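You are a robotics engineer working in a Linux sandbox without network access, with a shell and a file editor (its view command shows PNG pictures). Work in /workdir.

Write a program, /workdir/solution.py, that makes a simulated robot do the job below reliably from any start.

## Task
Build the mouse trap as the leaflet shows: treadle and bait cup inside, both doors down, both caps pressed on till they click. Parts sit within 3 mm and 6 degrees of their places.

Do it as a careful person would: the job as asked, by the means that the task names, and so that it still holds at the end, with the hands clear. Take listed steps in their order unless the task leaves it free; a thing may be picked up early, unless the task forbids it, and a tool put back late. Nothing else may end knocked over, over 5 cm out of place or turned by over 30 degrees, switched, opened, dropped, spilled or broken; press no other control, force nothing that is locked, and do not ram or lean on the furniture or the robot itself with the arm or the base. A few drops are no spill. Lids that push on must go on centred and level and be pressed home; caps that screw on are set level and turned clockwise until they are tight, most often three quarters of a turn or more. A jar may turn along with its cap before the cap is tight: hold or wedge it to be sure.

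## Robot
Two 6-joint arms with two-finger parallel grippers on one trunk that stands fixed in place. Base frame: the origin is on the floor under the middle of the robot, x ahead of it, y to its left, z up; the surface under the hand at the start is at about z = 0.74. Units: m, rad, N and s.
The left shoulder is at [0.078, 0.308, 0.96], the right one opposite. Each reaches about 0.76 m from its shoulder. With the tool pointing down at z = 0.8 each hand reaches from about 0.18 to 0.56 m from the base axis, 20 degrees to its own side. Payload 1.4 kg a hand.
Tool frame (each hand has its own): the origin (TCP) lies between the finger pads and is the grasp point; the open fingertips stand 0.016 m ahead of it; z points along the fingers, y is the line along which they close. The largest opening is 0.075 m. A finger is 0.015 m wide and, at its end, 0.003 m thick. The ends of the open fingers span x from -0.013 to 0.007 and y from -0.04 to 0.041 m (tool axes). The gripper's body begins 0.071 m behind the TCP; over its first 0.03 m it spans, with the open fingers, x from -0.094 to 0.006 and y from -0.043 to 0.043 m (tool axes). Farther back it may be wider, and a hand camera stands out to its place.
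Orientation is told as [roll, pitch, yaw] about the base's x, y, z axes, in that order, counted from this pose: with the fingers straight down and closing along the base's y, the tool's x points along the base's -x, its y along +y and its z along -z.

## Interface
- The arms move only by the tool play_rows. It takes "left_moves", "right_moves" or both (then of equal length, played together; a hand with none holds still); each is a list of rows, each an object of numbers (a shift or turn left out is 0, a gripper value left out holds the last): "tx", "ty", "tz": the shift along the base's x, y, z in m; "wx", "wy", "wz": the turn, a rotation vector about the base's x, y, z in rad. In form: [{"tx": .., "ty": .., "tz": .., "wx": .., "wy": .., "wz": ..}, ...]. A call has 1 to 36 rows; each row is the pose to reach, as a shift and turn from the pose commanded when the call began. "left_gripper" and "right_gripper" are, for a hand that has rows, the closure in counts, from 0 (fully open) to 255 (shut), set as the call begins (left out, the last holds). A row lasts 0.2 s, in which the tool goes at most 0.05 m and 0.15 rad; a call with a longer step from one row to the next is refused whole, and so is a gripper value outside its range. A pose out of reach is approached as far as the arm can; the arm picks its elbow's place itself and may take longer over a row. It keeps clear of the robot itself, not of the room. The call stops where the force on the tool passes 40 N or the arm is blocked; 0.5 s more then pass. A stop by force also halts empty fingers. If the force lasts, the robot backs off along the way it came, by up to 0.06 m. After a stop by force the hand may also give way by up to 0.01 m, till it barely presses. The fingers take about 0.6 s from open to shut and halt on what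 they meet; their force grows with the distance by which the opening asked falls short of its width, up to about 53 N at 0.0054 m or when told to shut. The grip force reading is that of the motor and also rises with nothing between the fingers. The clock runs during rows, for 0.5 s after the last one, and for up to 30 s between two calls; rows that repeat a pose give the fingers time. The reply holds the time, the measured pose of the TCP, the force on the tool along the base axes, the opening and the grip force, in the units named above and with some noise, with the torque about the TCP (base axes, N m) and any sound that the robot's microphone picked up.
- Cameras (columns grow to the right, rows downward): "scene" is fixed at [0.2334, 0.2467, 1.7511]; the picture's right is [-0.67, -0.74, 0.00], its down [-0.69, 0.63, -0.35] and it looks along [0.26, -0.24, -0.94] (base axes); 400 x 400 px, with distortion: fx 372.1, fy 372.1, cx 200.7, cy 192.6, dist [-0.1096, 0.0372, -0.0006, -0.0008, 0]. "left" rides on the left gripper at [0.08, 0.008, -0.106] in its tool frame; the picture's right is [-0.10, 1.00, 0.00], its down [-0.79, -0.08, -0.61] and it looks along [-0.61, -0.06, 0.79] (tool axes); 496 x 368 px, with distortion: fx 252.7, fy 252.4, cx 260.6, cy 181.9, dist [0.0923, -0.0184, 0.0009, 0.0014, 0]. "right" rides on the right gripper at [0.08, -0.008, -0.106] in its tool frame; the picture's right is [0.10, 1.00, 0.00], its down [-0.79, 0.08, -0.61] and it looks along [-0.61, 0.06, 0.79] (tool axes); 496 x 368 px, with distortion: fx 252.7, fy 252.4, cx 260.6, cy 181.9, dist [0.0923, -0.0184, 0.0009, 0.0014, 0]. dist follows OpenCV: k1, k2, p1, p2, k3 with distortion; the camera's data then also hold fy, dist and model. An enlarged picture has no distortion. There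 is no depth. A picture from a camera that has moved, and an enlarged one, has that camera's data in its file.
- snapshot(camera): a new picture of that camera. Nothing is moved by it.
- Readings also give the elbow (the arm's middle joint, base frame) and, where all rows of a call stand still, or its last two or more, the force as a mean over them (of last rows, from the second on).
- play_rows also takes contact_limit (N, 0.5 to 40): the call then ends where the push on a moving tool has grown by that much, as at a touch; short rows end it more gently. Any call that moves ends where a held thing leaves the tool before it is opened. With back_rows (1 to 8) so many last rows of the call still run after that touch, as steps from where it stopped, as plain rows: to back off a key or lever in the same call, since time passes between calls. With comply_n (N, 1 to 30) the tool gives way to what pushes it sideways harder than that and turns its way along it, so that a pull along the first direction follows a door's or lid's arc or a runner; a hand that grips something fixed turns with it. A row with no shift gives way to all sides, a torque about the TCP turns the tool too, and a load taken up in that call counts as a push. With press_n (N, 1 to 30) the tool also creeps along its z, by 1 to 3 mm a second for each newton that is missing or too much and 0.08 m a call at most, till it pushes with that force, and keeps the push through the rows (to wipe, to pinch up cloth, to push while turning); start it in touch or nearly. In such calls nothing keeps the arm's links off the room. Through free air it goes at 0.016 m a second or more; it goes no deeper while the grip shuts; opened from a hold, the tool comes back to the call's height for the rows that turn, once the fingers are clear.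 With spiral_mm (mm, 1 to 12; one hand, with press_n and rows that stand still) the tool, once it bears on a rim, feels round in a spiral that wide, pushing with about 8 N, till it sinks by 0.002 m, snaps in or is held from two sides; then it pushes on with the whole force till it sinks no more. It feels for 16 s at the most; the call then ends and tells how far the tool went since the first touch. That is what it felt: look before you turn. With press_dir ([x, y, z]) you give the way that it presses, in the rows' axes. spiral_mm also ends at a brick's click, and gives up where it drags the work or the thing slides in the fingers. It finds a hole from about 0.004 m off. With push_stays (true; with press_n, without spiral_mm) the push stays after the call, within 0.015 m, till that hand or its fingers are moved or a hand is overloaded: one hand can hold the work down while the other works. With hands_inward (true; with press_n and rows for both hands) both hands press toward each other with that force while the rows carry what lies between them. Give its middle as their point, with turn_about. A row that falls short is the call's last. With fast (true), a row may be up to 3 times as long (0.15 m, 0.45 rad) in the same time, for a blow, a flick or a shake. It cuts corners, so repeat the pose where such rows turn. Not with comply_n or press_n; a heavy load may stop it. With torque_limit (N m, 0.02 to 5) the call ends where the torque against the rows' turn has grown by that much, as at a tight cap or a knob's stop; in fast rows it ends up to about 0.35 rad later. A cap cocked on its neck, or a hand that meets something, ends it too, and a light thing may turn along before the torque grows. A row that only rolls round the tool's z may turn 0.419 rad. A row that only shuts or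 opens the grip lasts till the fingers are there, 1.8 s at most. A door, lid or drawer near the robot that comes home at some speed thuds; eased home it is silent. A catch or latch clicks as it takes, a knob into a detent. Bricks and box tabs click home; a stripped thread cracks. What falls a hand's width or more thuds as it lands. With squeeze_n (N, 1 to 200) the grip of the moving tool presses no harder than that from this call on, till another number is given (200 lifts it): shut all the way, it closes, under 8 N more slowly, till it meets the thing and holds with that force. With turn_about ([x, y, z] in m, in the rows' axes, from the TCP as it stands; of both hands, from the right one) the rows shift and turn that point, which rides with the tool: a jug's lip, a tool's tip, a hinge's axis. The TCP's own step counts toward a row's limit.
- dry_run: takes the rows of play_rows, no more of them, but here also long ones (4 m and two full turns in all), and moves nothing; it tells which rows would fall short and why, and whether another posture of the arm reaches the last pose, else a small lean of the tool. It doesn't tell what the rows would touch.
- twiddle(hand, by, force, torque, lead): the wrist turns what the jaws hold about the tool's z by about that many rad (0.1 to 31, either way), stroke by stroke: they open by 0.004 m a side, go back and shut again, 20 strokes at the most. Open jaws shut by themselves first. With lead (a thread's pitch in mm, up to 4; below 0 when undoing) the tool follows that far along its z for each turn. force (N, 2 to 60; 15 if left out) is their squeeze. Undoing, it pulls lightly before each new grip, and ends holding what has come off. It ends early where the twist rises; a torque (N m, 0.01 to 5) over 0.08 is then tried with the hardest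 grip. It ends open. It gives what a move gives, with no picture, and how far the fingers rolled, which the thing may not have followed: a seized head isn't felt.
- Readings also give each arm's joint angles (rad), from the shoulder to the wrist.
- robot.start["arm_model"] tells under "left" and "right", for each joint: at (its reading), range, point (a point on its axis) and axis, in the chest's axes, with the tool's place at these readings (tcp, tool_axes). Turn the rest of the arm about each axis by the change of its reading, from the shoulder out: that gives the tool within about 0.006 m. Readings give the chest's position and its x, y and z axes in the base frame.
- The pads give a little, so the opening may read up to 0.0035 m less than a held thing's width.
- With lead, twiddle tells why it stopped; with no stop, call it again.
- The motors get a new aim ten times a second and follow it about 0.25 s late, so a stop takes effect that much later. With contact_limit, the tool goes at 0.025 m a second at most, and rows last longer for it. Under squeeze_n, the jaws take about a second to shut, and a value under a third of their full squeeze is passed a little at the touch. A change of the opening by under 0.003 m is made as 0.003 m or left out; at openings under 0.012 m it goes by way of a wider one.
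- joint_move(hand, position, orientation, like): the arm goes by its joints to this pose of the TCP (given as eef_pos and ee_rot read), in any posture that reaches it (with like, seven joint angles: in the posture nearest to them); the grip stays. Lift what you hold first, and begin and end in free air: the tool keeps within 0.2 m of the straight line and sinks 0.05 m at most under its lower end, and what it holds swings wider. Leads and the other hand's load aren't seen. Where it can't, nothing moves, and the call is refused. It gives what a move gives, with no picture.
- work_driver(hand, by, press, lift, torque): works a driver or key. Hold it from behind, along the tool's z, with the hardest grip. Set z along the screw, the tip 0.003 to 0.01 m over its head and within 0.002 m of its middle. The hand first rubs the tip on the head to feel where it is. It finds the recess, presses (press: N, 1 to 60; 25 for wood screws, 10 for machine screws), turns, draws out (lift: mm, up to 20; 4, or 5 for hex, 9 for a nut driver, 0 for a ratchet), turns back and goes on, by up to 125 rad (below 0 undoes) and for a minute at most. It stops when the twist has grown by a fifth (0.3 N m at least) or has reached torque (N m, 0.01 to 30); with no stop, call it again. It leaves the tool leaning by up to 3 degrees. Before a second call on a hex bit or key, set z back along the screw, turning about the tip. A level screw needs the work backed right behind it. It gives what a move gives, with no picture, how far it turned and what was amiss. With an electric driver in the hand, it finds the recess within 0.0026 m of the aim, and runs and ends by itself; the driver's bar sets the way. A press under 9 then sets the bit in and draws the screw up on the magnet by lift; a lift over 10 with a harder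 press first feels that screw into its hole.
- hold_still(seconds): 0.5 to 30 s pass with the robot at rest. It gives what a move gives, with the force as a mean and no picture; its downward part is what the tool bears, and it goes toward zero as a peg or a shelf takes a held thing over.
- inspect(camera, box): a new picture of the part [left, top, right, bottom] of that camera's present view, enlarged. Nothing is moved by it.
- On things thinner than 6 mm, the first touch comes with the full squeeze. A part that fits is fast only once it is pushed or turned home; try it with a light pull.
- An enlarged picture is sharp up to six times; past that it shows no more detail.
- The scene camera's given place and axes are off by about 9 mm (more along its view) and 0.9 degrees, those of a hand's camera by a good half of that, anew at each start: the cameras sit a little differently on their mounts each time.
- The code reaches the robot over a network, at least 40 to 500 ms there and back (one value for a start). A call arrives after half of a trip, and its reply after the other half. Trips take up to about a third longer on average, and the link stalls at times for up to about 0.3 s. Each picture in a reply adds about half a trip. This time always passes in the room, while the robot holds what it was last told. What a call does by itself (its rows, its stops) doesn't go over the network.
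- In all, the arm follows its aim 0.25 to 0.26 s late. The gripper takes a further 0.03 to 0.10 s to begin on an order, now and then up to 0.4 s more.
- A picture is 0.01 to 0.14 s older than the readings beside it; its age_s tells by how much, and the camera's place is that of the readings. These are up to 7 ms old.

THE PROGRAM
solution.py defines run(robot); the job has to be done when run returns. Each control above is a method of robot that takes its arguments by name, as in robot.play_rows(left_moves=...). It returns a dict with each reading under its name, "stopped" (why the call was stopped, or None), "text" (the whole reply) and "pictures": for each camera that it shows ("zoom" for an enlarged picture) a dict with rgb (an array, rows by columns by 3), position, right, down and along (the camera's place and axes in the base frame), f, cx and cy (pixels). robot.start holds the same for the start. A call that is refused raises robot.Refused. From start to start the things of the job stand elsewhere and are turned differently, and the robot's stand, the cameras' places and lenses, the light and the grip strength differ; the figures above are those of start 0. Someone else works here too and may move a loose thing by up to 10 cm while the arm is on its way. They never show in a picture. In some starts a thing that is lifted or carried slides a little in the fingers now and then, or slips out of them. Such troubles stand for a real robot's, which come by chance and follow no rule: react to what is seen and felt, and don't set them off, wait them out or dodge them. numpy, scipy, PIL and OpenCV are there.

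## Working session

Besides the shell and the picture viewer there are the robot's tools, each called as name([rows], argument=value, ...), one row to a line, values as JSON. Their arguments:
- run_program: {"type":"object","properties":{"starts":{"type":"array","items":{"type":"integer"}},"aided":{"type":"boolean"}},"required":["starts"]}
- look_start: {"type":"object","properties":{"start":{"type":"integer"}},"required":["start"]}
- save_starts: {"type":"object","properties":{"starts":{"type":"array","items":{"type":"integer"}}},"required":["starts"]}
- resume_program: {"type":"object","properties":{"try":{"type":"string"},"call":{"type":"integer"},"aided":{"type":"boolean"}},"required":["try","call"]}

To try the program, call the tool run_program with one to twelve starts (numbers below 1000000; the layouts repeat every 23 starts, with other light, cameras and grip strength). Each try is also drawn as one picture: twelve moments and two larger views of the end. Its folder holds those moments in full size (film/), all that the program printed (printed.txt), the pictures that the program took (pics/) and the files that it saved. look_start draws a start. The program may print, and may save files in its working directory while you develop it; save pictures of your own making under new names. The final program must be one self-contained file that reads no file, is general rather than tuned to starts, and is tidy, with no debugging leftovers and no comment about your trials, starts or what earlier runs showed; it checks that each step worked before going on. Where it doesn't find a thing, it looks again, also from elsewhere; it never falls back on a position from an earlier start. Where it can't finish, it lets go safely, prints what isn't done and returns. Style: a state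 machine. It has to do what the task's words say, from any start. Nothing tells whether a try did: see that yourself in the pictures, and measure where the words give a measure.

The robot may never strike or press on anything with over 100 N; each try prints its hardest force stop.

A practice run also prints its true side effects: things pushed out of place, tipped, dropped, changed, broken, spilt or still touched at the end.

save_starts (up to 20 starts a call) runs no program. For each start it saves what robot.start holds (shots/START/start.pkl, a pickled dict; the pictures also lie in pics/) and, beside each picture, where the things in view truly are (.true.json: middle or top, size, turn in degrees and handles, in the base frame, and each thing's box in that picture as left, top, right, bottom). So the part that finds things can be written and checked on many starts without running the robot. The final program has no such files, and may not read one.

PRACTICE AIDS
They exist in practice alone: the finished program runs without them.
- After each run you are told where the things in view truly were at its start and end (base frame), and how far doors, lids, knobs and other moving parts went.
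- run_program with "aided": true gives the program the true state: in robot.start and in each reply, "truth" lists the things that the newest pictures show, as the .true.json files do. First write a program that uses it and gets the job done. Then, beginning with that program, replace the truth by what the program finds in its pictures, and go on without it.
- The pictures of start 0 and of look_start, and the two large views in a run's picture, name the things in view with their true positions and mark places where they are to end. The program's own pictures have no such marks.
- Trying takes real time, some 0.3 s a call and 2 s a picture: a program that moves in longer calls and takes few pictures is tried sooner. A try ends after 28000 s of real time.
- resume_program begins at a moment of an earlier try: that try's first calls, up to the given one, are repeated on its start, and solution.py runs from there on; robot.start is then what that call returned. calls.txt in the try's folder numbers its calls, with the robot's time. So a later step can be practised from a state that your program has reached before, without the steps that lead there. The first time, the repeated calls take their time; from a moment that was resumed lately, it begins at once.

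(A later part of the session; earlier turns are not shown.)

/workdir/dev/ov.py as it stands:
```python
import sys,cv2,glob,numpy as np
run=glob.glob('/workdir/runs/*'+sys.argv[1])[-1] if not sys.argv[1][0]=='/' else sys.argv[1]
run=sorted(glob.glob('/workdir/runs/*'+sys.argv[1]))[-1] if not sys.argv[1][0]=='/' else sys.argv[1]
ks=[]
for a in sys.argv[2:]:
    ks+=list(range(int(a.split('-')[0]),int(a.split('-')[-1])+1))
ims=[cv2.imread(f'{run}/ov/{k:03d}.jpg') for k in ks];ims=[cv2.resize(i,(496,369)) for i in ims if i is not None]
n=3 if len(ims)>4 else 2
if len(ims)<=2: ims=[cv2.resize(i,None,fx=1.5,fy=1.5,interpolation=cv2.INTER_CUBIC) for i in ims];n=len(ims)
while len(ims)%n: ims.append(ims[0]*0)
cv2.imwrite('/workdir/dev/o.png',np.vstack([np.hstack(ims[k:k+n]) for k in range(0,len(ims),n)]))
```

```bash
cd /workdir; cat runs/038_start148/notes.txt | cut -c1-200 | sed -n '138,290p'
```

```text
[223 340s]  board #52 q0.69 n948 d(-0.09 0.44 -0.31 | 0.02 0.07 0.12) sd(0.1 0.0 0.1|0.0 0.0 0.0) 
[223 340s]   off (-0.37 0.26 9.25 | -0.31 0.14 -0.26) side 0.44 up 9.25 F [-2.1, -0.9, -0.2]
[223 340s] INSERT cpu 66
[227 346s]  descend 3.0 (-0.10 -0.82 3.02 | -0.13 -0.06 0.13) lags [1.2, 2.2, -0.8, -1.6, -1.2, -0.5, -0.0, 3.0] F [-2.5, 0.4, 8.8]
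[229 346s]  held #53 q0.35 n53 d(-6.40 -0.16 -0.72 | -0.43 12.14 -0.03) sd(0.7 0.2 0.2|0.5 0.8 0.8) w23.2 
[229 346s]  board #54 q0.66 n949 d(-0.28 0.09 -0.79 | 0.02 0.16 0.05) sd(0.1 0.0 0.0|0.0 0.0 0.0) 
[229 346s]   off (0.07 -0.22 0.50 | 0.34 -0.21 -0.02) side 0.23 up 0.50 F [-2.5, 0.4, 8.8]
[229 346s] RELEASE cpu 68
[230 349s]  forget cup
[231 351s]  grip 34.0 -> 34.4
[232 354s] CHECK cpu 68
[234 354s]  board #55 q0.65 n1212 d(0.54 -0.30 0.77 | -0.11 -0.09 -0.03) sd(0.1 0.0 0.1|0.0 0.0 0.0) 
[234 354s]  built cup #56 q0.76 n108 d(1.31 -0.02 -0.37 | 0.37 -0.15 0.01) sd(0.4 0.1 0.3|0.3 0.4 0.5) ok
[235 357s] PLAN cpu 69
[235 357s] MOVE guide left lean 36 w16 cost 0.6 0.8 [0.5317 0.0724] -> seat
[235 357s] APPROACH cpu 75
[237 369s]  grip 35.0 -> 35.2
[240 373s]  loose #57 q0.78 n242 d(-2.50 0.58 -2.39 | -0.72 -0.10 0.78) sd(0.1 1.0 0.6|0.3 0.1 0.1) 
[240 373s] GRASP cpu 76
[241 378s]  settle (0.00 -0.62 0.58 | -0.03 -0.26 -0.07) looks 0
[242 378s]  loose #58 q0.86 n254 d(1.28 2.06 -2.46 | -0.59 0.23 -0.19) sd(0.1 0.6 0.2|0.2 0.1 0.1) 
[243 380s]  settle (-0.03 -0.26 0.76 | -0.11 -0.03 0.21) looks 1
[244 380s]  loose #59 q0.85 n256 d(-0.28 0.13 -2.55 | -0.45 0.27 0.11) sd(0.1 0.6 0.2|0.2 0.1 0.1) 
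[251 389s]  descend 0.4 (0.41 0.12 0.41 | 0.04 0.10 0.24) lags [0.8, 0.2, -0.1, -0.3, -0.0, 0.4, -0.8, 0.4] F [0.2, 0.1, 0.5]
[252 391s]  grip 0.0 -> 15.2
[252 391s] LIFT cpu 77
[254 393s]  held #60 q0.87 n191 d(0.95 0.36 0.16 | -0.11 -0.73 0.11) sd(0.1 0.3 0.2|0.2 0.1 0.1) w15.2 
[254 393s] CARRY cpu 77
[256 401s]  board #61 q0.75 n329 d(0.55 -0.36 0.59 | -0.07 0.07 0.22) sd(0.2 0.4 0.4|0.1 0.1 0.1) 
[257 401s]  held #62 q0.85 n191 d(0.01 0.11 -0.11 | 0.02 0.13 -0.20) sd(0.1 0.3 0.2|0.2 0.1 0.1) w15.2 
[258 405s]  settle (0.15 -0.61 0.12 | -0.17 0.09 -0.18) looks 0
[260 405s]  held #63 q0.82 n191 d(0.34 0.14 -0.12 | 0.05 0.02 -0.75) sd(0.1 0.3 0.2|0.2 0.1 0.1) w15.2 
[260 405s]  board #64 q0.77 n934 d(-0.03 -0.06 1.72 | -0.06 0.11 0.36) sd(0.1 0.1 0.1|0.1 0.1 0.1) 
[260 405s]   off (0.34 -0.00 27.72 | -0.16 0.05 -0.66) side 0.90 up 27.72 F [-0.6, 3.1, -0.6]
[260 405s] LINE_UP cpu 79
[261 408s]  settle (-0.41 -0.52 0.96 | 0.29 -0.25 0.20) looks 1
[263 408s]  held #65 q0.80 n191 d(0.26 0.17 -0.14 | 0.06 0.09 -0.69) sd(0.1 0.3 0.2|0.2 0.1 0.1) w15.2 
[263 408s]  board #66 q0.71 n1156 d(-1.24 -1.87 1.83 | -0.14 -0.04 -0.15) sd(0.1 0.1 0.1|0.1 0.1 0.1) 
[263 408s]   off (-0.67 -0.57 14.92 | 0.17 -0.18 0.07) side 0.95 up 14.92 F [-0.6, 0.2, 0.0]
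[264 412s]  settle (-0.08 0.34 -0.38 | 0.09 0.13 -0.21) looks 2
[266 412s]  held #67 q0.84 n191 d(-0.15 0.13 -0.07 | 0.05 0.23 -0.22) sd(0.1 0.3 0.2|0.2 0.1 0.1) w15.2 
[266 412s]  board #68 q0.70 n1180 d(-0.92 -2.31 3.16 | -0.40 0.03 0.01) sd(0.1 0.1 0.1|0.1 0.1 0.1) 
[266 412s]   off (-0.05 -1.53 12.35 | -0.41 0.01 0.45) side 1.73 up 12.34 F [1.2, -2.5, -0.5]
[267 415s]  settle (0.26 1.18 -1.58 | -0.05 0.38 -0.05) looks 3
[269 415s]  held #69 q0.84 n190 d(0.41 0.05 -0.06 | 0.03 0.03 -1.01) sd(0.1 0.3 0.2|0.2 0.1 0.1) w15.2 
[269 415s]  board #70 q0.74 n1116 d(0.20 -0.67 0.39 | -0.09 0.06 0.07) sd(0.1 0.1 0.1|0.1 0.1 0.1) 
[269 415s]   off (0.90 -0.40 15.03 | -0.15 -0.16 -0.79) side 1.69 up 15.03 F [-0.8, 0.5, -0.6]
[270 418s]  settle (-0.44 -0.13 0.12 | -0.14 -0.03 0.09) looks 3
[272 418s]  held #71 q0.82 n190 d(0.31 0.23 -0.14 | 0.13 0.12 -0.91) sd(0.1 0.3 0.2|0.2 0.1 0.1) w15.2 
[272 418s]  board #72 q0.73 n1125 d(0.20 -0.47 -0.09 | -0.05 0.06 0.08) sd(0.1 0.1 0.1|0.1 0.1 0.1) 
[272 418s]   off (0.19 0.25 14.95 | 0.17 0.27 0.08) side 0.36 up 14.95 F [-0.2, 0.2, 0.1]
[272 418s] INSERT cpu 81
[276 424s]  descend 11.7 (-0.03 -0.51 11.67 | -0.21 -0.35 0.05) lags [1.0, -0.4, -1.6, 0.1, 0.4, 0.5, 3.5, 5.6] F [-1.6, 2.4, 9.5]
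[278 424s]  held #73 q0.81 n190 d(-0.15 0.06 -0.07 | 0.00 0.29 -0.40) sd(0.1 0.3 0.2|0.2 0.1 0.1) w15.2 
[278 424s]  board #74 q0.72 n1168 d(-0.36 0.03 -1.61 | 0.17 0.08 0.05) sd(0.1 0.1 0.1|0.1 0.1 0.1) 
[278 424s]   off (-1.04 1.17 10.30 | 0.45 0.39 0.61) side 2.05 up 10.29 F [-1.6, 2.4, 9.5]
[278 424s] UNJAM cpu 82
[280 428s] LINE_UP cpu 82
[281 430s]  settle (-0.14 0.46 2.92 | -0.21 -0.35 -0.25) looks 3
[283 430s]  held #75 q0.85 n188 d(0.53 -0.00 -0.01 | -0.00 -0.15 -0.78) sd(0.1 0.3 0.2|0.2 0.1 0.1) w15.2 
[283 430s]  board #76 q0.74 n1148 d(0.06 -0.95 0.45 | -0.07 0.06 0.11) sd(0.1 0.1 0.1|0.1 0.1 0.1) 
[283 430s]   off (0.87 -1.08 15.42 | 0.10 -0.15 -0.52) side 1.76 up 15.41 F [-0.6, 0.1, 0.4]
[284 433s]  settle (0.29 0.21 -0.13 | 0.14 -0.06 0.21) looks 3
[286 433s]  held #77 q0.82 n189 d(0.38 0.04 -0.05 | 0.01 -0.07 -0.59) sd(0.1 0.3 0.2|0.2 0.1 0.1) w15.2 
[286 433s]  board #78 q0.72 n1144 d(-0.10 -0.15 0.03 | 0.00 0.07 -0.05) sd(0.1 0.1 0.1|0.1 0.1 0.1) 
[286 433s]   off (-0.48 0.28 14.68 | 0.14 0.11 -0.02) side 0.58 up 14.68 F [-1.4, 2.9, -1.9]
[286 433s] INSERT cpu 82
[290 438s]  descend 11.1 (0.43 -0.17 11.11 | -0.10 -0.31 0.03) lags [1.6, -0.5, 2.9, -0.1, 0.1, 0.2, 3.8, 4.7] F [-1.3, 2.6, 9.4]
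[292 438s]  held #79 q0.83 n188 d(0.48 0.07 -0.02 | 0.05 -0.10 -0.76) sd(0.1 0.3 0.2|0.2 0.1 0.1) w15.2 
[292 438s]  board #80 q0.72 n1173 d(-0.38 0.52 -2.08 | 0.19 0.08 0.05) sd(0.1 0.1 0.1|0.1 0.1 0.1) 
[292 438s]   off (-0.60 1.20 10.26 | 0.54 0.09 -0.21) side 1.50 up 10.25 F [-1.3, 2.6, 9.4]
[292 438s] UNJAM cpu 83
[294 442s] LINE_UP cpu 83
[295 444s]  settle (0.28 0.44 1.80 | 0.11 -0.09 0.24) looks 3
[297 444s]  held #81 q0.82 n188 d(0.04 0.08 -0.01 | 0.06 0.06 -0.15) sd(0.1 0.3 0.2|0.2 0.1 0.1) w15.2 
[297 444s]  board #82 q0.73 n1172 d(-0.75 -0.52 -0.32 | -0.01 0.10 -0.03) sd(0.1 0.1 0.1|0.1 0.1 0.1) 
[297 444s]   off (-0.75 -1.06 14.51 | -0.06 0.14 -0.34) side 1.55 up 14.51 F [-0.5, 1.6, -0.4]
[298 447s]  settle (-0.01 0.91 -1.88 | 0.07 -0.12 -0.09) looks 3
[300 447s]  held #83 q0.82 n189 d(-0.00 -0.01 0.01 | 0.03 0.10 -0.15) sd(0.1 0.3 0.2|0.2 0.1 0.1) w15.2 
[300 447s]  board #84 q0.73 n1200 d(0.02 -0.73 1.30 | -0.18 -0.00 -0.02) sd(0.1 0.1 0.1|0.1 0.1 0.1) 
[300 447s]   off (0.42 -1.34 11.21 | -0.07 -0.17 0.02) side 1.44 up 11.21 F [1.7, -2.6, -0.6]
[301 450s]  settle (-0.68 -0.17 1.33 | 0.08 0.09 0.15) looks 1
[303 450s]  held #85 q0.81 n188 d(0.02 -0.07 0.02 | -0.01 0.07 -0.18) sd(0.1 0.3 0.2|0.2 0.1 0.1) w15.2 
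[303 450s]  board #86 q0.73 n1140 d(-0.31 -0.96 1.40 | -0.17 0.03 0.00) sd(0.1 0.1 0.1|0.1 0.1 0.1) 
[303 450s]   off (0.37 -0.46 15.57 | -0.15 0.03 -0.21) side 0.77 up 15.57 F [1.3, -3.2, -1.4]
[304 454s]  settle (0.73 0.15 0.94 | -0.50 0.17 -0.04) looks 2
[306 454s]  held #87 q0.81 n188 d(0.05 -0.05 0.01 | -0.00 0.07 -0.22) sd(0.1 0.3 0.2|0.2 0.1 0.1) w15.2 
[306 454s]  board #88 q0.75 n1073 d(0.13 0.47 -0.51 | 0.09 0.02 0.09) sd(0.1 0.1 0.1|0.1 0.1 0.1) 
[306 454s]   off (-0.83 1.08 17.20 | 0.08 0.37 0.19) side 1.51 up 17.20 F [-0.4, -1.0, 0.4]
[307 457s]  settle (0.41 -0.39 2.46 | 0.11 -0.16 0.04) looks 3
[309 457s]  held #89 q0.81 n188 d(0.07 -0.01 0.01 | 0.01 0.06 -0.23) sd(0.1 0.3 0.2|0.2 0.1 0.1) w15.2 
[309 457s]  board #90 q0.74 n1085 d(0.45 0.53 -0.30 | 0.09 -0.03 0.10) sd(0.1 0.1 0.1|0.1 0.1 0.1) 
[309 457s]   off (0.21 0.78 16.88 | 0.19 -0.13 -0.14) side 0.89 up 16.88 F [-1.0, 3.5, 0.4]
[309 457s] INSERT cpu 85
[313 462s]  descend 12.0 (-0.37 -0.04 11.96 | 0.38 -0.04 0.02) lags [-1.9, 1.3, 0.9, 2.5, 0.7, 1.8, 2.9, 5.5] F [-0.7, 2.2, 9.1]
[315 462s]  held #91 q0.81 n188 d(-0.01 0.02 -0.03 | 0.05 0.12 -0.18) sd(0.1 0.3 0.2|0.2 0.1 0.1) w15.2 
[315 462s]  board #92 q0.73 n1163 d(-0.52 0.84 -1.89 | 0.32 0.01 0.01) sd(0.1 0.1 0.1|0.1 0.1 0.1) 
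[315 462s]   off (-0.15 1.58 10.50 | 0.31 -0.20 -0.12) side 1.68 up 10.49 F [-0.7, 2.2, 9.1]
[315 462s] UNJAM cpu 85
[317 466s] LINE_UP cpu 85
[318 468s]  settle (1.18 0.68 2.56 | 0.20 -0.08 -0.14) looks 3
[320 468s]  held #93 q0.79 n188 d(0.12 -0.05 0.05 | -0.03 -0.02 -0.20) sd(0.1 0.3 0.2|0.2 0.1 0.1) w15.2 
[320 468s]  board #94 q0.73 n1150 d(0.26 0.63 -0.81 | 0.14 0.04 0.13) sd(0.1 0.1 0.1|0.1 0.1 0.1) 
[320 468s]   off (-0.12 -0.57 16.00 | -0.12 -0.23 -0.32) side 0.71 up 16.00 F [-0.6, 0.2, 0.2]
[320 468s] INSERT cpu 86
[325 475s]  descend 12.6 (0.18 -1.84 12.59 | 0.26 -0.83 0.30) lags [2.5, 0.1, 2.6, -1.6, 0.8, 4.2, 4.2, 7.2] F [-1.1, 3.3, 9.4]
[327 475s]  held #95 q0.79 n189 d(0.10 -0.01 0.03 | 0.02 -0.04 -0.16) sd(0.1 0.3 0.2|0.2 0.1 0.1) w15.2 
[327 475s]  board #96 q0.73 n1179 d(-1.04 -0.14 -1.13 | 0.12 -0.02 -0.09) sd(0.1 0.1 0.1|0.1 0.1 0.1) 
[327 475s]   off (-0.73 1.03 10.12 | 0.86 -0.09 -0.24) side 1.44 up 10.12 F [-1.1, 3.3, 9.4]
[327 475s] UNJAM cpu 87
[329 478s] LINE_UP cpu 87
[330 480s]  settle (0.73 1.03 1.20 | -0.38 -0.03 -0.20) looks 3
[332 480s]  held #97 q0.79 n189 d(0.05 -0.05 -0.00 | 0.01 0.01 -0.08) sd(0.1 0.3 0.2|0.2 0.1 0.1) w15.2 
[332 480s]  board #98 q0.73 n1169 d(0.54 0.02 -0.66 | 0.08 0.05 0.06) sd(0.1 0.1 0.1|0.1 0.1 0.1) 
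[332 480s]   off (0.32 -0.80 15.13 | -0.00 0.26 0.15) side 0.92 up 15.13 F [-0.3, 0.5, -0.6]
[332 480s] INSERT cpu 87
[336 486s]  descend 12.5 (-0.21 -1.19 12.48 | -0.11 -0.54 0.03) lags [7.2, 1.4, -1.2, 1.2, 0.4, 0.9, 4.3, 5.5] F [-0.2, 2.0, 7.4]
[338 486s]  held #99 q0.79 n188 d(0.01 -0.05 0.01 | -0.03 -0.00 0.01) sd(0.1 0.3 0.2|0.2 0.1 0.1) w15.2 
[338 486s]  board #100 q0.72 n1172 d(-0.79 -0.08 -1.35 | 0.09 -0.03 -0.09) sd(0.1 0.1 0.1|0.1 0.1 0.1) 
[338 486s]   off (-0.54 1.40 10.39 | 0.52 0.04 0.24) side 1.63 up 10.38 F [-0.2, 2.0, 7.4]
[338 486s] UNJAM cpu 87
[340 490s] LINE_UP cpu 87
[341 492s]  settle (-0.45 1.22 0.30 | 0.01 -0.03 0.06) looks 3
[343 492s]  held #101 q0.79 n188 d(0.03 -0.04 0.00 | 0.00 0.01 -0.07) sd(0.1 0.3 0.2|0.2 0.1 0.1) w15.2 
[343 492s]  board #102 q0.72 n1183 d(-0.12 -0.18 0.13 | -0.01 0.01 0.08) sd(0.1 0.1 0.1|0.1 0.1 0.1) 
[343 492s]   off (0.67 -1.62 13.28 | -0.07 0.07 -0.29) side 1.90 up 13.28 F [0.8, -1.6, 0.0]
[344 495s]  settle (-0.38 0.46 0.54 | -0.26 0.12 0.04) looks 3
[346 495s]  held #103 q0.78 n188 d(0.00 -0.02 -0.02 | 0.01 0.03 -0.03) sd(0.1 0.3 0.2|0.2 0.1 0.1) w15.2 
[346 495s]  board #104 q0.73 n1149 d(-0.15 0.23 -0.77 | 0.07 0.05 -0.02) sd(0.1 0.1 0.1|0.1 0.1 0.1) 
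[346 495s]   off (-0.20 -0.41 15.85 | -0.04 0.28 0.18) side 0.56 up 15.85 F [1.6, -1.4, -0.4]
[346 495s] INSERT cpu 88
[350 501s]  descend 12.9 (0.16 -1.02 12.91 | 0.24 -0.51 -0.00) lags [0.9, -1.3, 0.3, 0.5, 0.6, 0.8, 4.5, 5.5] F [-0.9, 1.5, 7.3]
[352 501s]  held #105 q0.78 n188 d(0.06 -0.03 0.01 | -0.02 0.01 -0.11) sd(0.1 0.3 0.2|0.2 0.1 0.1) w15.2 
[352 501s]  board #106 q0.73 n1179 d(-0.98 -0.06 -1.14 | 0.06 0.05 -0.04) sd(0.1 0.1 0.1|0.1 0.1 0.1) 
[352 501s]   off (-1.29 1.41 10.40 | 0.49 -0.19 -0.19) side 2.06 up 10.39 F [-0.9, 1.5, 7.3]
[352 501s] UNJAM cpu 89
[354 504s] LINE_UP cpu 89
[355 506s]  settle (0.70 1.60 -0.46 | 0.34 0.08 -0.01) looks 3
[357 506s]  held #107 q0.79 n188 d(0.01 -0.06 0.02 | -0.00 -0.01 -0.05) sd(0.1 0.3 0.2|0.2 0.1 0.1) w15.2 
[357 506s]  board #108 q0.72 n1179 d(0.04 0.45 -1.02 | 0.13 0.06 0.03) sd(0.1 0.1 0.1|0.1 0.1 0.1) 
[357 506s]   off (0.23 -1.02 13.91 | -0.01 -0.28 -0.31) side 1.15 up 13.92 F [-0.6, 1.7, 0.4]
[357 506s] INSERT cpu 89
[361 512s]  descend 12.9 (0.02 -0.88 12.86 | 0.23 -0.69 0.21) lags [5.5, 1.1, 0.1, -0.5, -0.8, 1.4, 4.2, 6.4] F [-0.3, 1.2, 9.3]
[363 512s]  held #109 q0.79 n188 d(-0.01 -0.02 -0.01 | -0.03 -0.00 -0.04) sd(0.1 0.3 0.2|0.2 0.1 0.1) w15.2 
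[363 512s]  board #110 q0.72 n1176 d(-1.98 0.14 -1.25 | 0.14 0.01 0.00) sd(0.1 0.1 0.1|0.1 0.1 0.1) 
[363 512s]   off (-0.51 1.22 10.27 | 0.69 -0.08 -0.29) side 1.50 up 10.26 F [-0.3, 1.2, 9.3]
[363 512s] UNJAM cpu 90
[365 516s] LINE_UP cpu 90
[366 518s]  settle (2.53 1.34 1.19 | -0.17 -0.24 -0.02) looks 3
[368 518s]  held #111 q0.79 n188 d(0.04 -0.08 -0.00 | -0.04 0.00 -0.02) sd(0.1 0.3 0.2|0.2 0.1 0.1) w15.2 
[368 518s]  board #112 q0.72 n1210 d(0.62 -1.04 2.55 | -0.21 -0.23 0.20) sd(0.1 0.1 0.1|0.1 0.1 0.1) 
[368 518s]   off (-0.44 -1.55 12.24 | -0.16 -0.10 -0.11) side 1.68 up 12.24 F [1.4, -2.9, -0.2]
[369 521s]  settle (-1.17 0.57 -2.13 | 0.32 0.09 0.13) looks 3
```

```bash
cd /workdir; wc -l src/*; cat src/j_job.py
```

```text
   177 src/a_geo.py
   325 src/b_shape.py
   267 src/c_vis.py
   281 src/d_rig.py
   196 src/e_kinds.py
   281 src/f_find.py
   192 src/g_world.py
   501 src/h_plan.py
   248 src/i_eyes.py
   570 src/j_job.py
  3038 total


# ---------------------------------------------------------------- the state machine

MOST_TROUBLES, MOST_PLANS, MOST_SEARCHES = 14, 60, 5
# Where a part is tried, in mm away from the camera and aside, each time that it has caught on something.
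PROBES = [(0, 0), (0, 0), (1.2, 0), (-1.2, 0), (0, 0), (0, 1), (0, -1), (2.4, 0), (-2.4, 0), (0, 0)]
PRESSES, FIRM, LIGHT = (3, 7, 11, 15, 21, 28), 11, 3
HEADINGS = {"left": (0, 0.5, 1.0), "right": (0, 0.5)}


def square(middle, dx, dy):
    """The corners of a patch of the table."""
    return np.array([(middle[0] + x, middle[1] + y, TABLE_Z) for x in (-dx, dx) for y in (-dy, dy)])


def offset(shape, A, B):
    """How far the lower corners of a shape lie apart at two poses: sideways at most, and in height on average."""
    foot = shape.hull[shape.hull[:, 2] < shape.low[2] + 3 * MM]
    if np.ptp(foot, axis=0).max() < 0.03:
        foot = foot.mean(0, keepdims=True)
    d = apply(A, foot) - apply(B, foot)
    return np.linalg.norm(d[:, :2], axis=1).max(), d[:, 2].mean()


class Job:
    """Each state is a method that returns the next state. A state that cannot go on raises Trouble.

    pick and place are the holds of the present move, and busy is the one of them that is being worked on.
    exit is the way on which the load leaves where it is, and goal is its seat as the hand's camera sees it.
    """

    def __init__(self, robot):
        self.robot, self.world = robot, World()
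        self.calibration = Calibration(View(robot.start["pictures"]["scene"]).T)
        self.hands = [Hand(robot, name, self.calibration) for name in SIDE]
        self.eyes = Eyes(robot, self.world, self.hands, self.calibration)
        self.planner = Planner(self.world, self.hands)
        self.pick = self.place = self.busy = self.goal = self.exit = None
        self.troubles = self.jams = self.plans = self.reroutes = self.searches = 0
        self.calibrated, self.pressed = False, set()

    def run(self):
        state = self.locate
        while state:
            try:
                state = state()
            except (Trouble, self.robot.Refused) as trouble:
                print(f"{state.__name__}: {trouble}")
                self.troubles += 1
                state = self.recover if self.troubles <= MOST_TROUBLES else self.give_up

    # ------------------------------------------------------------ moves that several states share

    def other(self, hand):
        return self.hands[hand is self.hands[0]]

    def route(self, hand, start, goal):
        way = self.world.route(hand, start, goal, self.other(hand))
        if way is None:
            raise Trouble("there is no clear way")
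        return way

    def travel(self, hand, goal):
        hand.travel(self.route(hand, hand.joints(), goal), 0.04)

    def way_out(self, hand):
        """Joint angles that take the hand, with what it holds, up above all that stands on the table."""
        height = SAFE_Z + 0.02 - min(lowest(shape, hand.tool() @ at) for shape, at in hand.bodies())
        if height < 0.005:
            return [hand.joints()]
        for slant, share in product((0, 1.3), (0.9, 0.6, 0.3, 0.1)):
            way = way_up(hand, hand.tool(), share * height, height, slant)
            if way and not any(self.world.by_frame(gripper_shape(hand.width), forward(hand.name, q), 6 * MM) for q in way[2:]):
                return way
        return [hand.joints() + 0.4 * (resting(0) - hand.joints()) * [0, 1, 1, 1, 0, 0]]

    def back_off(self, hand):
        if np.abs(self.way_out(hand)[-1] - hand.joints()).max() > 0.001:
            hand.relax()
            hand.travel(self.way_out(hand), 0.008)

    def bring(self, place, way_out):
        """Takes the load from here, by the way out, to above its place, as low as the things under it allow."""
        hand = place.hand
        way = [*way_out, *self.route(hand, way_out[-1], place.upper[-1]), *([] if place.seat else place.way[:-6:-1])]
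        hand.travel(self.world.lowered(hand, way), 0.022)

    def park(self, hand, posture=None):
        if posture is None:
            posture = self.world.parking(hand.name)
        if np.abs(hand.joints() - posture).max() < 0.12:
            return
        if self.world.board:
            self.travel(hand, posture)
        else:
            hand.travel([posture], 0.04)

    def scene_views(self):
        """Views of the scene camera, the arms standing each time where they hide least of what is not yet seen."""
        eye = self.calibration.scene()[:3, 3]
        x, y = np.mgrid[0.2:0.72:0.03, -0.5:0.55:0.03].reshape(2, -1)
        rays = unit(np.c_[x, y, np.full(len(x), TABLE_Z)] - eye)
        for _ in range(3):
            unseen = np.zeros(len(rays), bool)
            for hand in sorted(self.hands, key=lambda hand: -np.abs(hand.joints() - REST)[1:].sum()):
                centres = balls(hand.name, np.array([resting(heading) for heading in HEADINGS[hand.name]]))
                hidden = (np.linalg.norm(np.cross(centres[:, :, None] - eye, rays), axis=-1) < RADII[:, None] + 0.03).any(1)
                best = np.argmin(hidden.sum(1))
                self.park(hand, resting(HEADINGS[hand.name][best]))
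                unseen |= hidden[best]
            yield self.eyes.scene_view()
            rays = rays[unseen]

    def lookouts(self, hand, points, count):
        """Takes the hand to postures from which its camera sees these points, and yields it at each."""
        self.park(self.other(hand))
        for q in self.planner.viewpoints(hand, points, count, self.other(hand)):
            self.travel(hand, q)
            yield hand

    def nearest_first(self, point):
        return sorted(self.hands, key=lambda hand: np.linalg.norm(arm_base(hand.name) - point))

    def board_lookouts(self, count):
        board = self.world.board
        for hand in self.nearest_first(board.T[:3, 3]):
            yield from self.lookouts(hand, apply(board.T, board.shape.corners[0]), count)

    def hand_views(self):
        """Views of the hands' cameras over all of the table."""
        for hand in self.hands:
            for x, y in (0.35, 0.12), (0.6, 0.12), (0.55, 0.4), (0.28, 0.45):
                for _ in self.lookouts(hand, square((x, y * SIDE[hand.name]), 0.1, 0.15), 1):
                    yield self.eyes.hand_view(hand)

    def hunting_grounds(self, lost):
        """Where a lost part may be: where it was last, and where the scene camera shows its colour."""
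        world, kind = self.world, lost.kind
        grounds = [] if lost.T is None else [apply(lost.T, lost.shape.middle)]
        yield from grounds
        for view, camera in self.scene_views():
            sight = Sight(view, camera, world.table, world.of(LEAFLET, BOARD, *PARTS))
            for place, _ in sight.spots(kind, sight.evidence(kind, kind.look.gloss / 2))[:2]:
                if all(np.linalg.norm((place - other)[:2]) > 0.06 for other in grounds):
                    grounds.append(place)
                    yield place

    def unconfirmed(self, seats):
        """Those of the filled seats whose parts the hands' cameras do not show in them."""
        lookouts = self.board_lookouts(2)
        while seats and (hand := next(lookouts, None)):
            seats = [seat for seat in seats if not self.eyes.sees_seated(hand, seat, self.world.built[seat])]
        return seats

    def astray(self):
        """Whether the load has slid in the fingers, or its seat has moved, too far for the planned way."""
        place = self.place
        slid, turned = gap(PAD, place.hand.hold @ place.grip.G @ PAD)
        moved, swung = gap(self.world.board.T @ place.local, place.T) if place.seat else (0, 0)
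        return slid > 5 * MM or turned > 6 * DEG or moved > 12 * MM or swung > 8 * DEG

    def sight_goal(self, free=True):
        """Measures the held thing and the board, and from them where the thing has to go."""
        hand = self.place.hand
        seen = self.eyes.measure_board(hand, [hand.picture(), self.eyes.measure_held(hand, free)], learn=free)
        if seen is None:
            raise Trouble("the board is not seen")
        if free and hand.load.quality < 0.3:
            raise Trouble(f"the {hand.load.kind.name} is not seen in the fingers")
        hand.reckon(seen @ self.place.local @ inv(self.goal), free)
        self.goal = seen @ self.place.local

    def off_goal(self):
        hand = self.place.hand
        return offset(hand.load.shape, hand.tool() @ hand.hold, self.goal)

    # ------------------------------------------------------------ getting to know the table

    def locate(self):
        self.world.forget(self.world.board or Thing(BOARD, None))
        self.world.board = None
        for view, camera in self.scene_views():
            self.eyes.find_leaflet(view, camera)
            if (self.world.board or self.eyes.find_board(view, camera)) and self.world.of(LEAFLET):
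                return self.calibrate
        raise Trouble("the board or the leaflet is not found")

    def calibrate(self):
        board = self.world.board
        for hand in self.hands:
            self.park(self.other(hand))
            fingers = good = 0
            for width in OPEN, 0.05, 0.025:
                hand.grip(width)
                fingers += self.eyes.measure_fingers(hand)
            for _ in self.lookouts(hand, apply(board.T, board.shape.corners[0]), 9):
                view = hand.picture(apply(board.T, board.shape.hull), 20 if good > 1 else 60)
                good += self.eyes.measure_board(hand, [view], 0.1) is not None
                fingers = fingers or self.eyes.measure_fingers(hand)
                if good == 5:
                    break
            if good < 3 or not fingers:
                raise Trouble("the hand's camera does not find the board or the fingers")
            self.eyes.settle_flip(hand)
        self.calibrated = True
        self.world.table.start_anew()
        view, camera = next(self.scene_views())
        self.eyes.find_leaflet(view, camera)
        self.eyes.take_stock(view, camera)
        return self.survey

    def survey(self):
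        """Looks for the missing parts, standing on the table. Those that are not found may have fallen."""
        for views in self.scene_views(), self.hand_views():
            while self.world.missing() and (lookout := next(views, None)):
                self.eyes.take_stock(*lookout)
        self.world.presume_fallen()
        return self.plan

    def hunt(self):
        """Looks for a part that may have fallen."""
        world = self.world
        lost = world.lost.pop(0)
        kind, seats = lost.kind, [seat for seat in world.open_seats() if seat.kind is lost.kind]
        for ground in self.hunting_grounds(lost):
            for hand in self.nearest_first(ground):
                sights = [self.eyes.close_sight(hand, kind) for _ in self.lookouts(hand, square(ground, 0.07, 0.07), 3)]
                sights = [sight for sight in sights if sight.wood is not None]
                likely = [world.board.T @ seat.T @ R for seat in seats for R in kind.turns[:2]]
                T = Hunt(kind, sights, world.of(LEAFLET, BOARD, *PARTS)).search(ground, likely) if len(sights) > 1 else None
                if T is not None:
                    local = inv(world.board.T) @ T
                    seat = next((seat for seat in seats if seat.takes(local)), None)
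                    if seat and (kind is not CAP or seat in self.pressed):
                        world.build_in(seat, local)
                    else:
                        world.add(kind, kind.at_rest(T))
                    return self.plan
        return self.seek_anew(f"The {kind.name} is nowhere to be seen.")

    def seek_anew(self, reason):
        print(reason)
        self.searches += 1
        return self.plan if self.searches < MOST_SEARCHES else self.give_up

    def find_board(self):
        """After a trouble: makes sure where the board and the loose parts are."""
        loads = [hand.load for hand in self.hands if hand.load]
        if self.world.board in loads:
            return self.reroute
        for view, camera in self.scene_views():
            if self.eyes.find_board(view, camera):
                break
        self.eyes.audit(view, camera, [thing for thing in self.world.of(*PARTS) if thing not in loads])
        self.calibration.loosen_board(3 * MM)
        if loads:
            return self.reroute
        if not any(self.eyes.measure_board(hand, [hand.picture()], 0.05) is not None for hand in self.board_lookouts(2)):
            raise Trouble("the board is not seen")
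        return self.verify

    def verify(self):
        """Looks over the parts that are built in, as long as the tunnel does not shut them in."""
        if not any(seat.kind is TUNNEL for seat in self.world.built):
            for seat in self.unconfirmed(list(self.world.built)):
                self.world.reopen(seat)
        return self.plan

    # ------------------------------------------------------------ moving one thing

    def plan(self):
        if not self.world.open_seats():
            return self.review
        if self.world.lost:
            return self.hunt
        if self.world.missing():
            return self.survey
        self.plans += 1
        if self.plans == MOST_PLANS:
            return self.give_up
        move, kind = self.planner.next_move(), self.world.open_seats()[0].kind
        if not move:
            for thing in self.world.of(kind):
                self.world.miss(thing)
            return self.seek_anew(f"There is no way to fetch the {kind.name}.")
        self.pick, self.place = move
        return self.approach

    def approach(self):
        pick, hand, thing = self.pick, self.pick.hand, self.pick.thing
        self.busy, self.reroutes = pick, 0
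        self.world.move(thing, pick.T)
        self.park(self.other(hand))
        hand.grip(pick.opening)
        self.travel(hand, pick.way[-1])
        if thing is self.world.board:
            if self.eyes.measure_board(hand, [hand.picture()], 0.1) is None:
                return self.find_board
        elif not self.eyes.find_again(hand, thing) and thing.kind.stands(thing.T):
            self.world.miss(thing)
            return self.plan
        distance, angle = gap(thing.T, pick.T)
        if distance > 0.025 or angle > 15 * DEG or self.world.missing():
            return self.plan
        if distance > 5 * MM or angle > 6 * DEG:
            again = self.planner.hold(hand, thing, pick.grip, thing.T)
            if not again or again.blockers or gap(again.T, pick.T)[1] > 20 * DEG:
                return self.withdraw
            self.pick = self.busy = again
        return self.grasp

    def grasp(self):
        pick, hand, thing = self.pick, self.pick.hand, self.pick.thing
        above, goal, via = shift(z=pick.rise), thing.T @ pick.grip.G, pick.upper[::-1]
        for _ in range(4):
            hand.settle(above @ goal, via)
            seen, via = self.eyes.measure_loose(hand, thing), []
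            if seen is None and not thing.kind.stands(thing.T):
                self.world.lose(thing)
            if seen is None or gap(thing.T, pick.T)[0] > 12 * MM or gap(thing.T, pick.T)[1] > 15 * DEG:
                return self.withdraw
            hand.reckon(seen @ pick.grip.G @ inv(goal))
            goal = seen @ pick.grip.G
            if gap(hand.tool(), above @ goal)[0] < 2 * MM:
                break
        if self.place.track:
            hand.descend(shift(z=-0.01) @ goal)
            return self.drag
        if hand.descend(goal) > 3 * MM:
            raise Trouble(f"the fingers do not get down to the {thing.kind.name}")
        hand.grip(0, thing.kind.squeeze)
        if not max(pick.grip.width - 4.5 * MM, pick.grip.width / 3) < hand.width < pick.grip.after.width + 4 * MM:
            hand.grip(pick.opening)
            raise Trouble(f"the fingers do not hold the {thing.kind.name} as they should")
        slip = log6(inv(hand.tool() @ PAD) @ goal @ PAD) * [1, 0, 1, 0, 1, 0]
        hand.take(thing, PAD @ exp6(slip) @ inv(PAD) @ inv(pick.grip.after.G))
        self.busy, self.jams = self.place, 0
        if thing.kind is CAP and self.place.seat and gap(thing.T, self.place.T)[0] < 7 * MM:
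            self.goal = thing.kind.like(self.place.T, thing.T)
            self.place.local = inv(self.world.board.T) @ self.goal
            return self.press
        return self.lift

    def drag(self):
        """Draws a thing along the table under the shut fingers, which keep a light push on it unless they slide off."""
        place, hand, thing = self.place, self.place.hand, self.place.thing
        start, touch = hand.aimed(), hand.tool()[2, 3]
        for moved in place.track:
            hand.glide(shift(z=(hand.tool() - start)[2, 3] - 6 * MM) @ moved @ start)
            if hand.tool()[2, 3] < touch - 8 * MM:
                break
        else:
            thing.T = place.track[-1] @ thing.T
        hand.relax()
        hand.rise(place.rise, place.upper)
        self.planner.failed.append(self.pick)
        if not self.eyes.find_again(hand, thing):
            self.world.lose(thing)
        return self.plan

    def withdraw(self):
        self.planner.failed.append(self.pick)
        self.pick.hand.travel(self.pick.upper, 0.02)
        return self.plan

    def lift(self):
        pick, hand = self.pick, self.pick.hand
        hand.rise(pick.rise)
        self.eyes.measure_held(hand)
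        self.exit = pick.upper
        return self.carry

    def reroute(self):
        """Plans anew for the thing in the fingers. If that has happened often, the thing is put down."""
        pick, seat = self.pick, (self.place.onward or self.place).seat
        self.eyes.measure_held(pick.hand)
        self.exit = self.way_out(pick.hand)
        self.reroutes += 1
        place = self.reroutes < 6 and self.planner.reroute(pick, seat if self.reroutes < 3 else None)
        if not place:
            print(f"There is no place for the {pick.thing.kind.name}.")
            return self.give_up
        self.busy = self.place = place
        self.jams = 0
        return self.carry

    def carry(self):
        place, hand = self.place, self.place.hand
        if self.astray():
            return self.reroute
        self.bring(place, self.exit)
        if not place.seat:
            return self.set_down
        if (self.eyes.measure_board(hand, [hand.picture()], 0.1) is None
                and hand.sees_little(self.world.board, hand.tool(), hand.load, hand.hold) < 0.5):
            raise Trouble("the board is not seen")
        self.eyes.measure_held(hand)
        if self.astray():
            return self.reroute
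        self.goal = self.world.board.T @ place.local
        hand.settle(shift(z=place.rise - 0.005) @ self.goal @ inv(hand.hold), place.upper[::-1])
        self.sight_goal()
        return self.line_up

    def set_down(self):
        place, hand = self.place, self.place.hand
        hand.settle(shift(z=place.rise) @ place.T @ inv(hand.hold))
        hand.reckon(np.eye(4))
        self.eyes.measure_held(hand)
        if self.astray():
            return self.reroute
        if place.swung:
            return self.pivot
        hand.descend(shift(z=-12 * MM) @ place.T @ inv(hand.hold))
        return self.release

    def pivot(self):
        """Swings a door in the lightly shut fingers, its foot on the table, till it lies along them."""
        place, swung, hand = self.place, self.place.swung, self.place.hand
        start = place.T @ inv(hand.hold)
        sweep = (swung.T @ swung.grip.G - place.T @ place.grip.G)[:3, 3]
        hand.descend(shift(z=3 * MM) @ start)
        hand.grip(0, LIGHT)
        way = [shift(*sweep * [share, share, (share + 3 * share ** 2) / 4]) @ start for share in np.linspace(0, 1, 7)]
        hand.go(hand.steps([hand.solve(T) for T in way + way[-1:] * 2], STEP))
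        hand.grip(0)
        hand.take(place.thing, inv(way[-1]) @ swung.T)
        hand.trust(hand.hold, 2, 3)
        self.pick, self.place, self.busy = swung, place.onward, place.onward
        return self.lift

    def line_up(self):
        place, hand = self.place, self.place.hand
        for _ in range(5):
            if self.astray():
                return self.reroute
            hand.settle(shift(z=place.seat.gate) @ self.goal @ inv(hand.hold))
            self.sight_goal()
            if hand.looks >= 3 and self.off_goal()[0] < 1.5 * MM:
                break
        return self.insert

    def insert(self):
        """Lowers the part into its seat. Where it catches on something low down, it is felt into place."""
        place, hand = self.place, self.place.hand
        away = unit((self.goal - hand.camera())[:3, 3] * [1, 1, 0])
        farther, aside = np.array(PROBES[self.jams]) * MM
        lead, down = farther * away + aside * np.cross(Z, away), (2 if place.seat.kind is CAP else -3) * MM
        for tries_left in 2, 1, 0:
            hand.descend(shift(*(lead + down * Z)) @ self.goal @ inv(hand.hold))
            self.sight_goal(free=False)
            side, height = self.off_goal()
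            if place.seat.kind is CAP and height < 7 * MM:
                return self.press
            if height < 2.5 * MM:
                return self.release
            if height > place.seat.gate - 0.02 or side > 6 * MM or not tries_left:
                return self.unjam
            hand.feel(-np.copysign(1, (inv(self.goal) @ hand.tool() @ hand.hold)[1, 3]) * self.goal[:3, 1])

    def unjam(self):
        place, hand = self.place, self.place.hand
        self.jams += 1
        if self.jams == len(PROBES):
            raise Trouble(f"the {place.seat.kind.name} does not go into its place")
        hand.relax()
        hand.rise((self.goal @ inv(hand.hold) - hand.aimed())[2, 3] + place.seat.gate + 3 * MM)
        hand.trust(hand.hold, 0.6, 0.5)
        self.calibration.loosen_board(MM)
        return self.line_up

    def press(self):
        """Pushes a cap on, harder and harder, till it clicks."""
        hand = self.place.hand
        for force in PRESSES:
            if not hand.press(self.goal @ inv(hand.hold), force) or "snap" in hand.heard and force >= FIRM:
                break
        hand.relax()
        if "snap" not in hand.heard:
            self.sight_goal(free=False)
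            if self.off_goal()[1] > 1.2 * MM:
                return self.unjam
        self.pressed.add(self.place.seat)
        return self.release

    def release(self):
        place, hand, thing, world = self.place, self.place.hand, self.place.thing, self.world
        hand.relax()
        thing.T, hand.load, self.busy = hand.tool() @ hand.hold, None, None
        standing = thing.kind.stands(place.T) and thing.T[2, 2] > 0.95
        if standing:
            thing.T = thing.kind.levelled(thing.T)
        if thing is world.board:
            self.planner.board_moves += 1
            self.calibration.set_board(BOARD.levelled(thing.T), 4 * MM)
        elif not standing or thing.kind is DOOR:
            world.lose(thing)
        hand.grip(place.opening)
        if place.clear is not None:
            hand.glide(hand.aimed() @ place.clear)
        if place.seat:
            hand.rise(0.03)
            return self.check
        hand.rise(place.rise, place.upper)
        if thing is world.board:
            if self.eyes.measure_board(hand, [hand.picture()], 0.03) is None:
                return self.find_board
            return self.verify
        if thing in world.things and not self.eyes.find_again(hand, thing):
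            world.lose(thing)
        return self.plan

    def check(self):
        place, hand, world = self.place, self.place.hand, self.world
        self.calibration.loosen_board(0.3 * MM)
        seated = self.eyes.sees_seated(hand, place.seat, place.local)
        if seated:
            world.lost.remove(place.thing)
            world.build_in(place.seat, place.local)
        hand.rise(place.rise - 0.03, place.upper)
        if not seated:
            raise Trouble(f"the {place.seat.kind.name} is not seen in its place")
        return self.verify if [seat.kind for seat in world.open_seats()[:1]] == [TUNNEL] else self.plan

    # ------------------------------------------------------------ troubles and ending

    def recover(self):
        for hand in self.hands:
            if hand.dropped():
                thing, hand.load, self.busy = hand.load, None, None
                thing.T = hand.tool() @ hand.hold
                if thing is self.world.board:
                    thing.T = BOARD.levelled(thing.T)
                    self.calibration.set_board(thing.T, 0.02)
                else:
                    self.world.lose(thing)
            self.back_off(hand)
        if self.busy:
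            self.planner.failed.append(self.busy)
            self.busy = None
        return self.find_board if self.calibrated else self.locate

    def review(self):
        amiss = self.unconfirmed([seat for seat in self.world.built if seat.kind not in (TREADLE, CUP)])
        for hand in self.hands:
            with suppress(Trouble, self.robot.Refused):
                self.park(hand)
        print("Not seen in place at the last look: " + ", ".join(seat.kind.name for seat in amiss) if amiss
              else "The trap is built.")

    def give_up(self):
        """Puts down what is held, takes the hands away and tells what is left to do."""
        for hand in self.hands:
            if hand.load and not hand.dropped():
                with suppress(Trouble, self.robot.Refused):
                    hand.relax()
                    self.bring(self.planner.reroute(self.pick, None) or self.pick, self.way_out(hand))
                with suppress(Trouble, self.robot.Refused):
                    hand.descend(shift(z=-0.012) @ laid(hand.load.shape, hand.tool() @ hand.hold) @ inv(hand.hold))
            with suppress(Trouble, self.robot.Refused):
                opening, hand.load = hand.width + 0.015 * bool(hand.load), None
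                hand.relax()
                hand.grip(opening)
                self.back_off(hand)
        print("Not built in:", ", ".join(seat.kind.name for seat in self.world.open_seats()) or "nothing")


def run(robot):
    Job(robot).run()
```

```bash
cd /workdir/dev; ls ../runs/038_start148/ov | tr '\n' ' ' | cut -c1-1500; python ov.py 038_start148 254 263 272 278 277 292
```

```text
001.jpg 002.jpg 003.jpg 004.jpg 005.jpg 006.jpg 007.jpg 008.jpg 009.jpg 010.jpg 011.jpg 012.jpg 013.jpg 014.jpg 015.jpg 016.jpg 017.jpg 018.jpg 019.jpg 020.jpg 021.jpg 022.jpg 023.jpg 024.jpg 025.jpg 026.jpg 027.jpg 028.jpg 029.jpg 030.jpg 031.jpg 032.jpg 033.jpg 034.jpg 035.jpg 036.jpg 037.jpg 038.jpg 039.jpg 040.jpg 041.jpg 042.jpg 043.jpg 044.jpg 045.jpg 046.jpg 047.jpg 048.jpg 049.jpg 050.jpg 051.jpg 052.jpg 053.jpg 054.jpg 055.jpg 056.jpg 057.jpg 058.jpg 059.jpg 060.jpg 061.jpg 062.jpg 063.jpg 064.jpg 065.jpg 066.jpg 067.jpg 068.jpg 069.jpg 070.jpg 071.jpg 072.jpg 073.jpg 074.jpg 075.jpg 076.jpg 077.jpg 078.jpg 079.jpg 080.jpg 081.jpg 082.jpg 083.jpg 084.jpg 085.jpg 086.jpg 087.jpg 088.jpg 089.jpg 090.jpg 091.jpg 092.jpg 093.jpg 094.jpg 095.jpg 096.jpg 097.jpg 098.jpg 099.jpg 100.jpg 101.jpg 102.jpg 103.jpg 104.jpg 105.jpg 106.jpg 107.jpg 108.jpg 109.jpg 110.jpg 111.jpg 112.jpg 113.jpg 114.jpg 115.jpg 116.jpg 117.jpg 118.jpg 119.jpg 120.jpg 121.jpg 122.jpg 123.jpg 124.jpg 125.jpg 126.jpg 127.jpg 128.jpg 129.jpg 130.jpg 131.jpg 132.jpg 133.jpg 134.jpg 135.jpg 136.jpg 137.jpg 138.jpg 139.jpg 140.jpg 141.jpg 142.jpg 143.jpg 144.jpg 145.jpg 146.jpg 147.jpg 148.jpg 149.jpg 150.jpg 151.jpg 152.jpg 153.jpg 154.jpg 155.jpg 156.jpg 157.jpg 158.jpg 159.jpg 160.jpg 161.jpg 162.jpg 163.jpg 164.jpg 165.jpg 166.jpg 167.jpg 168.jpg 169.jpg 170.jpg 171.jpg 172.jpg 173.jpg 174.jpg 175.jpg 176.jpg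 177.jpg 178.jpg 179.jpg [ WARN:0@0.020] global loadsave.cpp:275 findDecoder imread_('/workdir/runs/038_start148/ov/254.jpg'): can't open/read file: check file path/integrity
[ WARN:0@0.020] global loadsave.cpp:275 findDecoder imread_('/workdir/runs/038_start148/ov/263.jpg'): can't open/read file: check file path/integrity
[ WARN:0@0.020] global loadsave.cpp:275 findDecoder imread_('/workdir/runs/038_start148/ov/272.jpg'): can't open/read file: check file path/integrity
[ WARN:0@0.020] global loadsave.cpp:275 findDecoder imread_('/workdir/runs/038_start148/ov/278.jpg'): can't open/read file: check file path/integrity
[ WARN:0@0.020] global loadsave.cpp:275 findDecoder imread_('/workdir/runs/038_start148/ov/277.jpg'): can't open/read file: check file path/integrity
[ WARN:0@0.020] global loadsave.cpp:275 findDecoder imread_('/workdir/runs/038_start148/ov/292.jpg'): can't open/read file: check file path/integrity
Traceback (most recent call last):
  File "/workdir/dev/ov.py", line 10, in <module>
    while len(ims)%n: ims.append(ims[0]*0)
          ~~~~~~~~^~
ZeroDivisionError: integer modulo by zero
```

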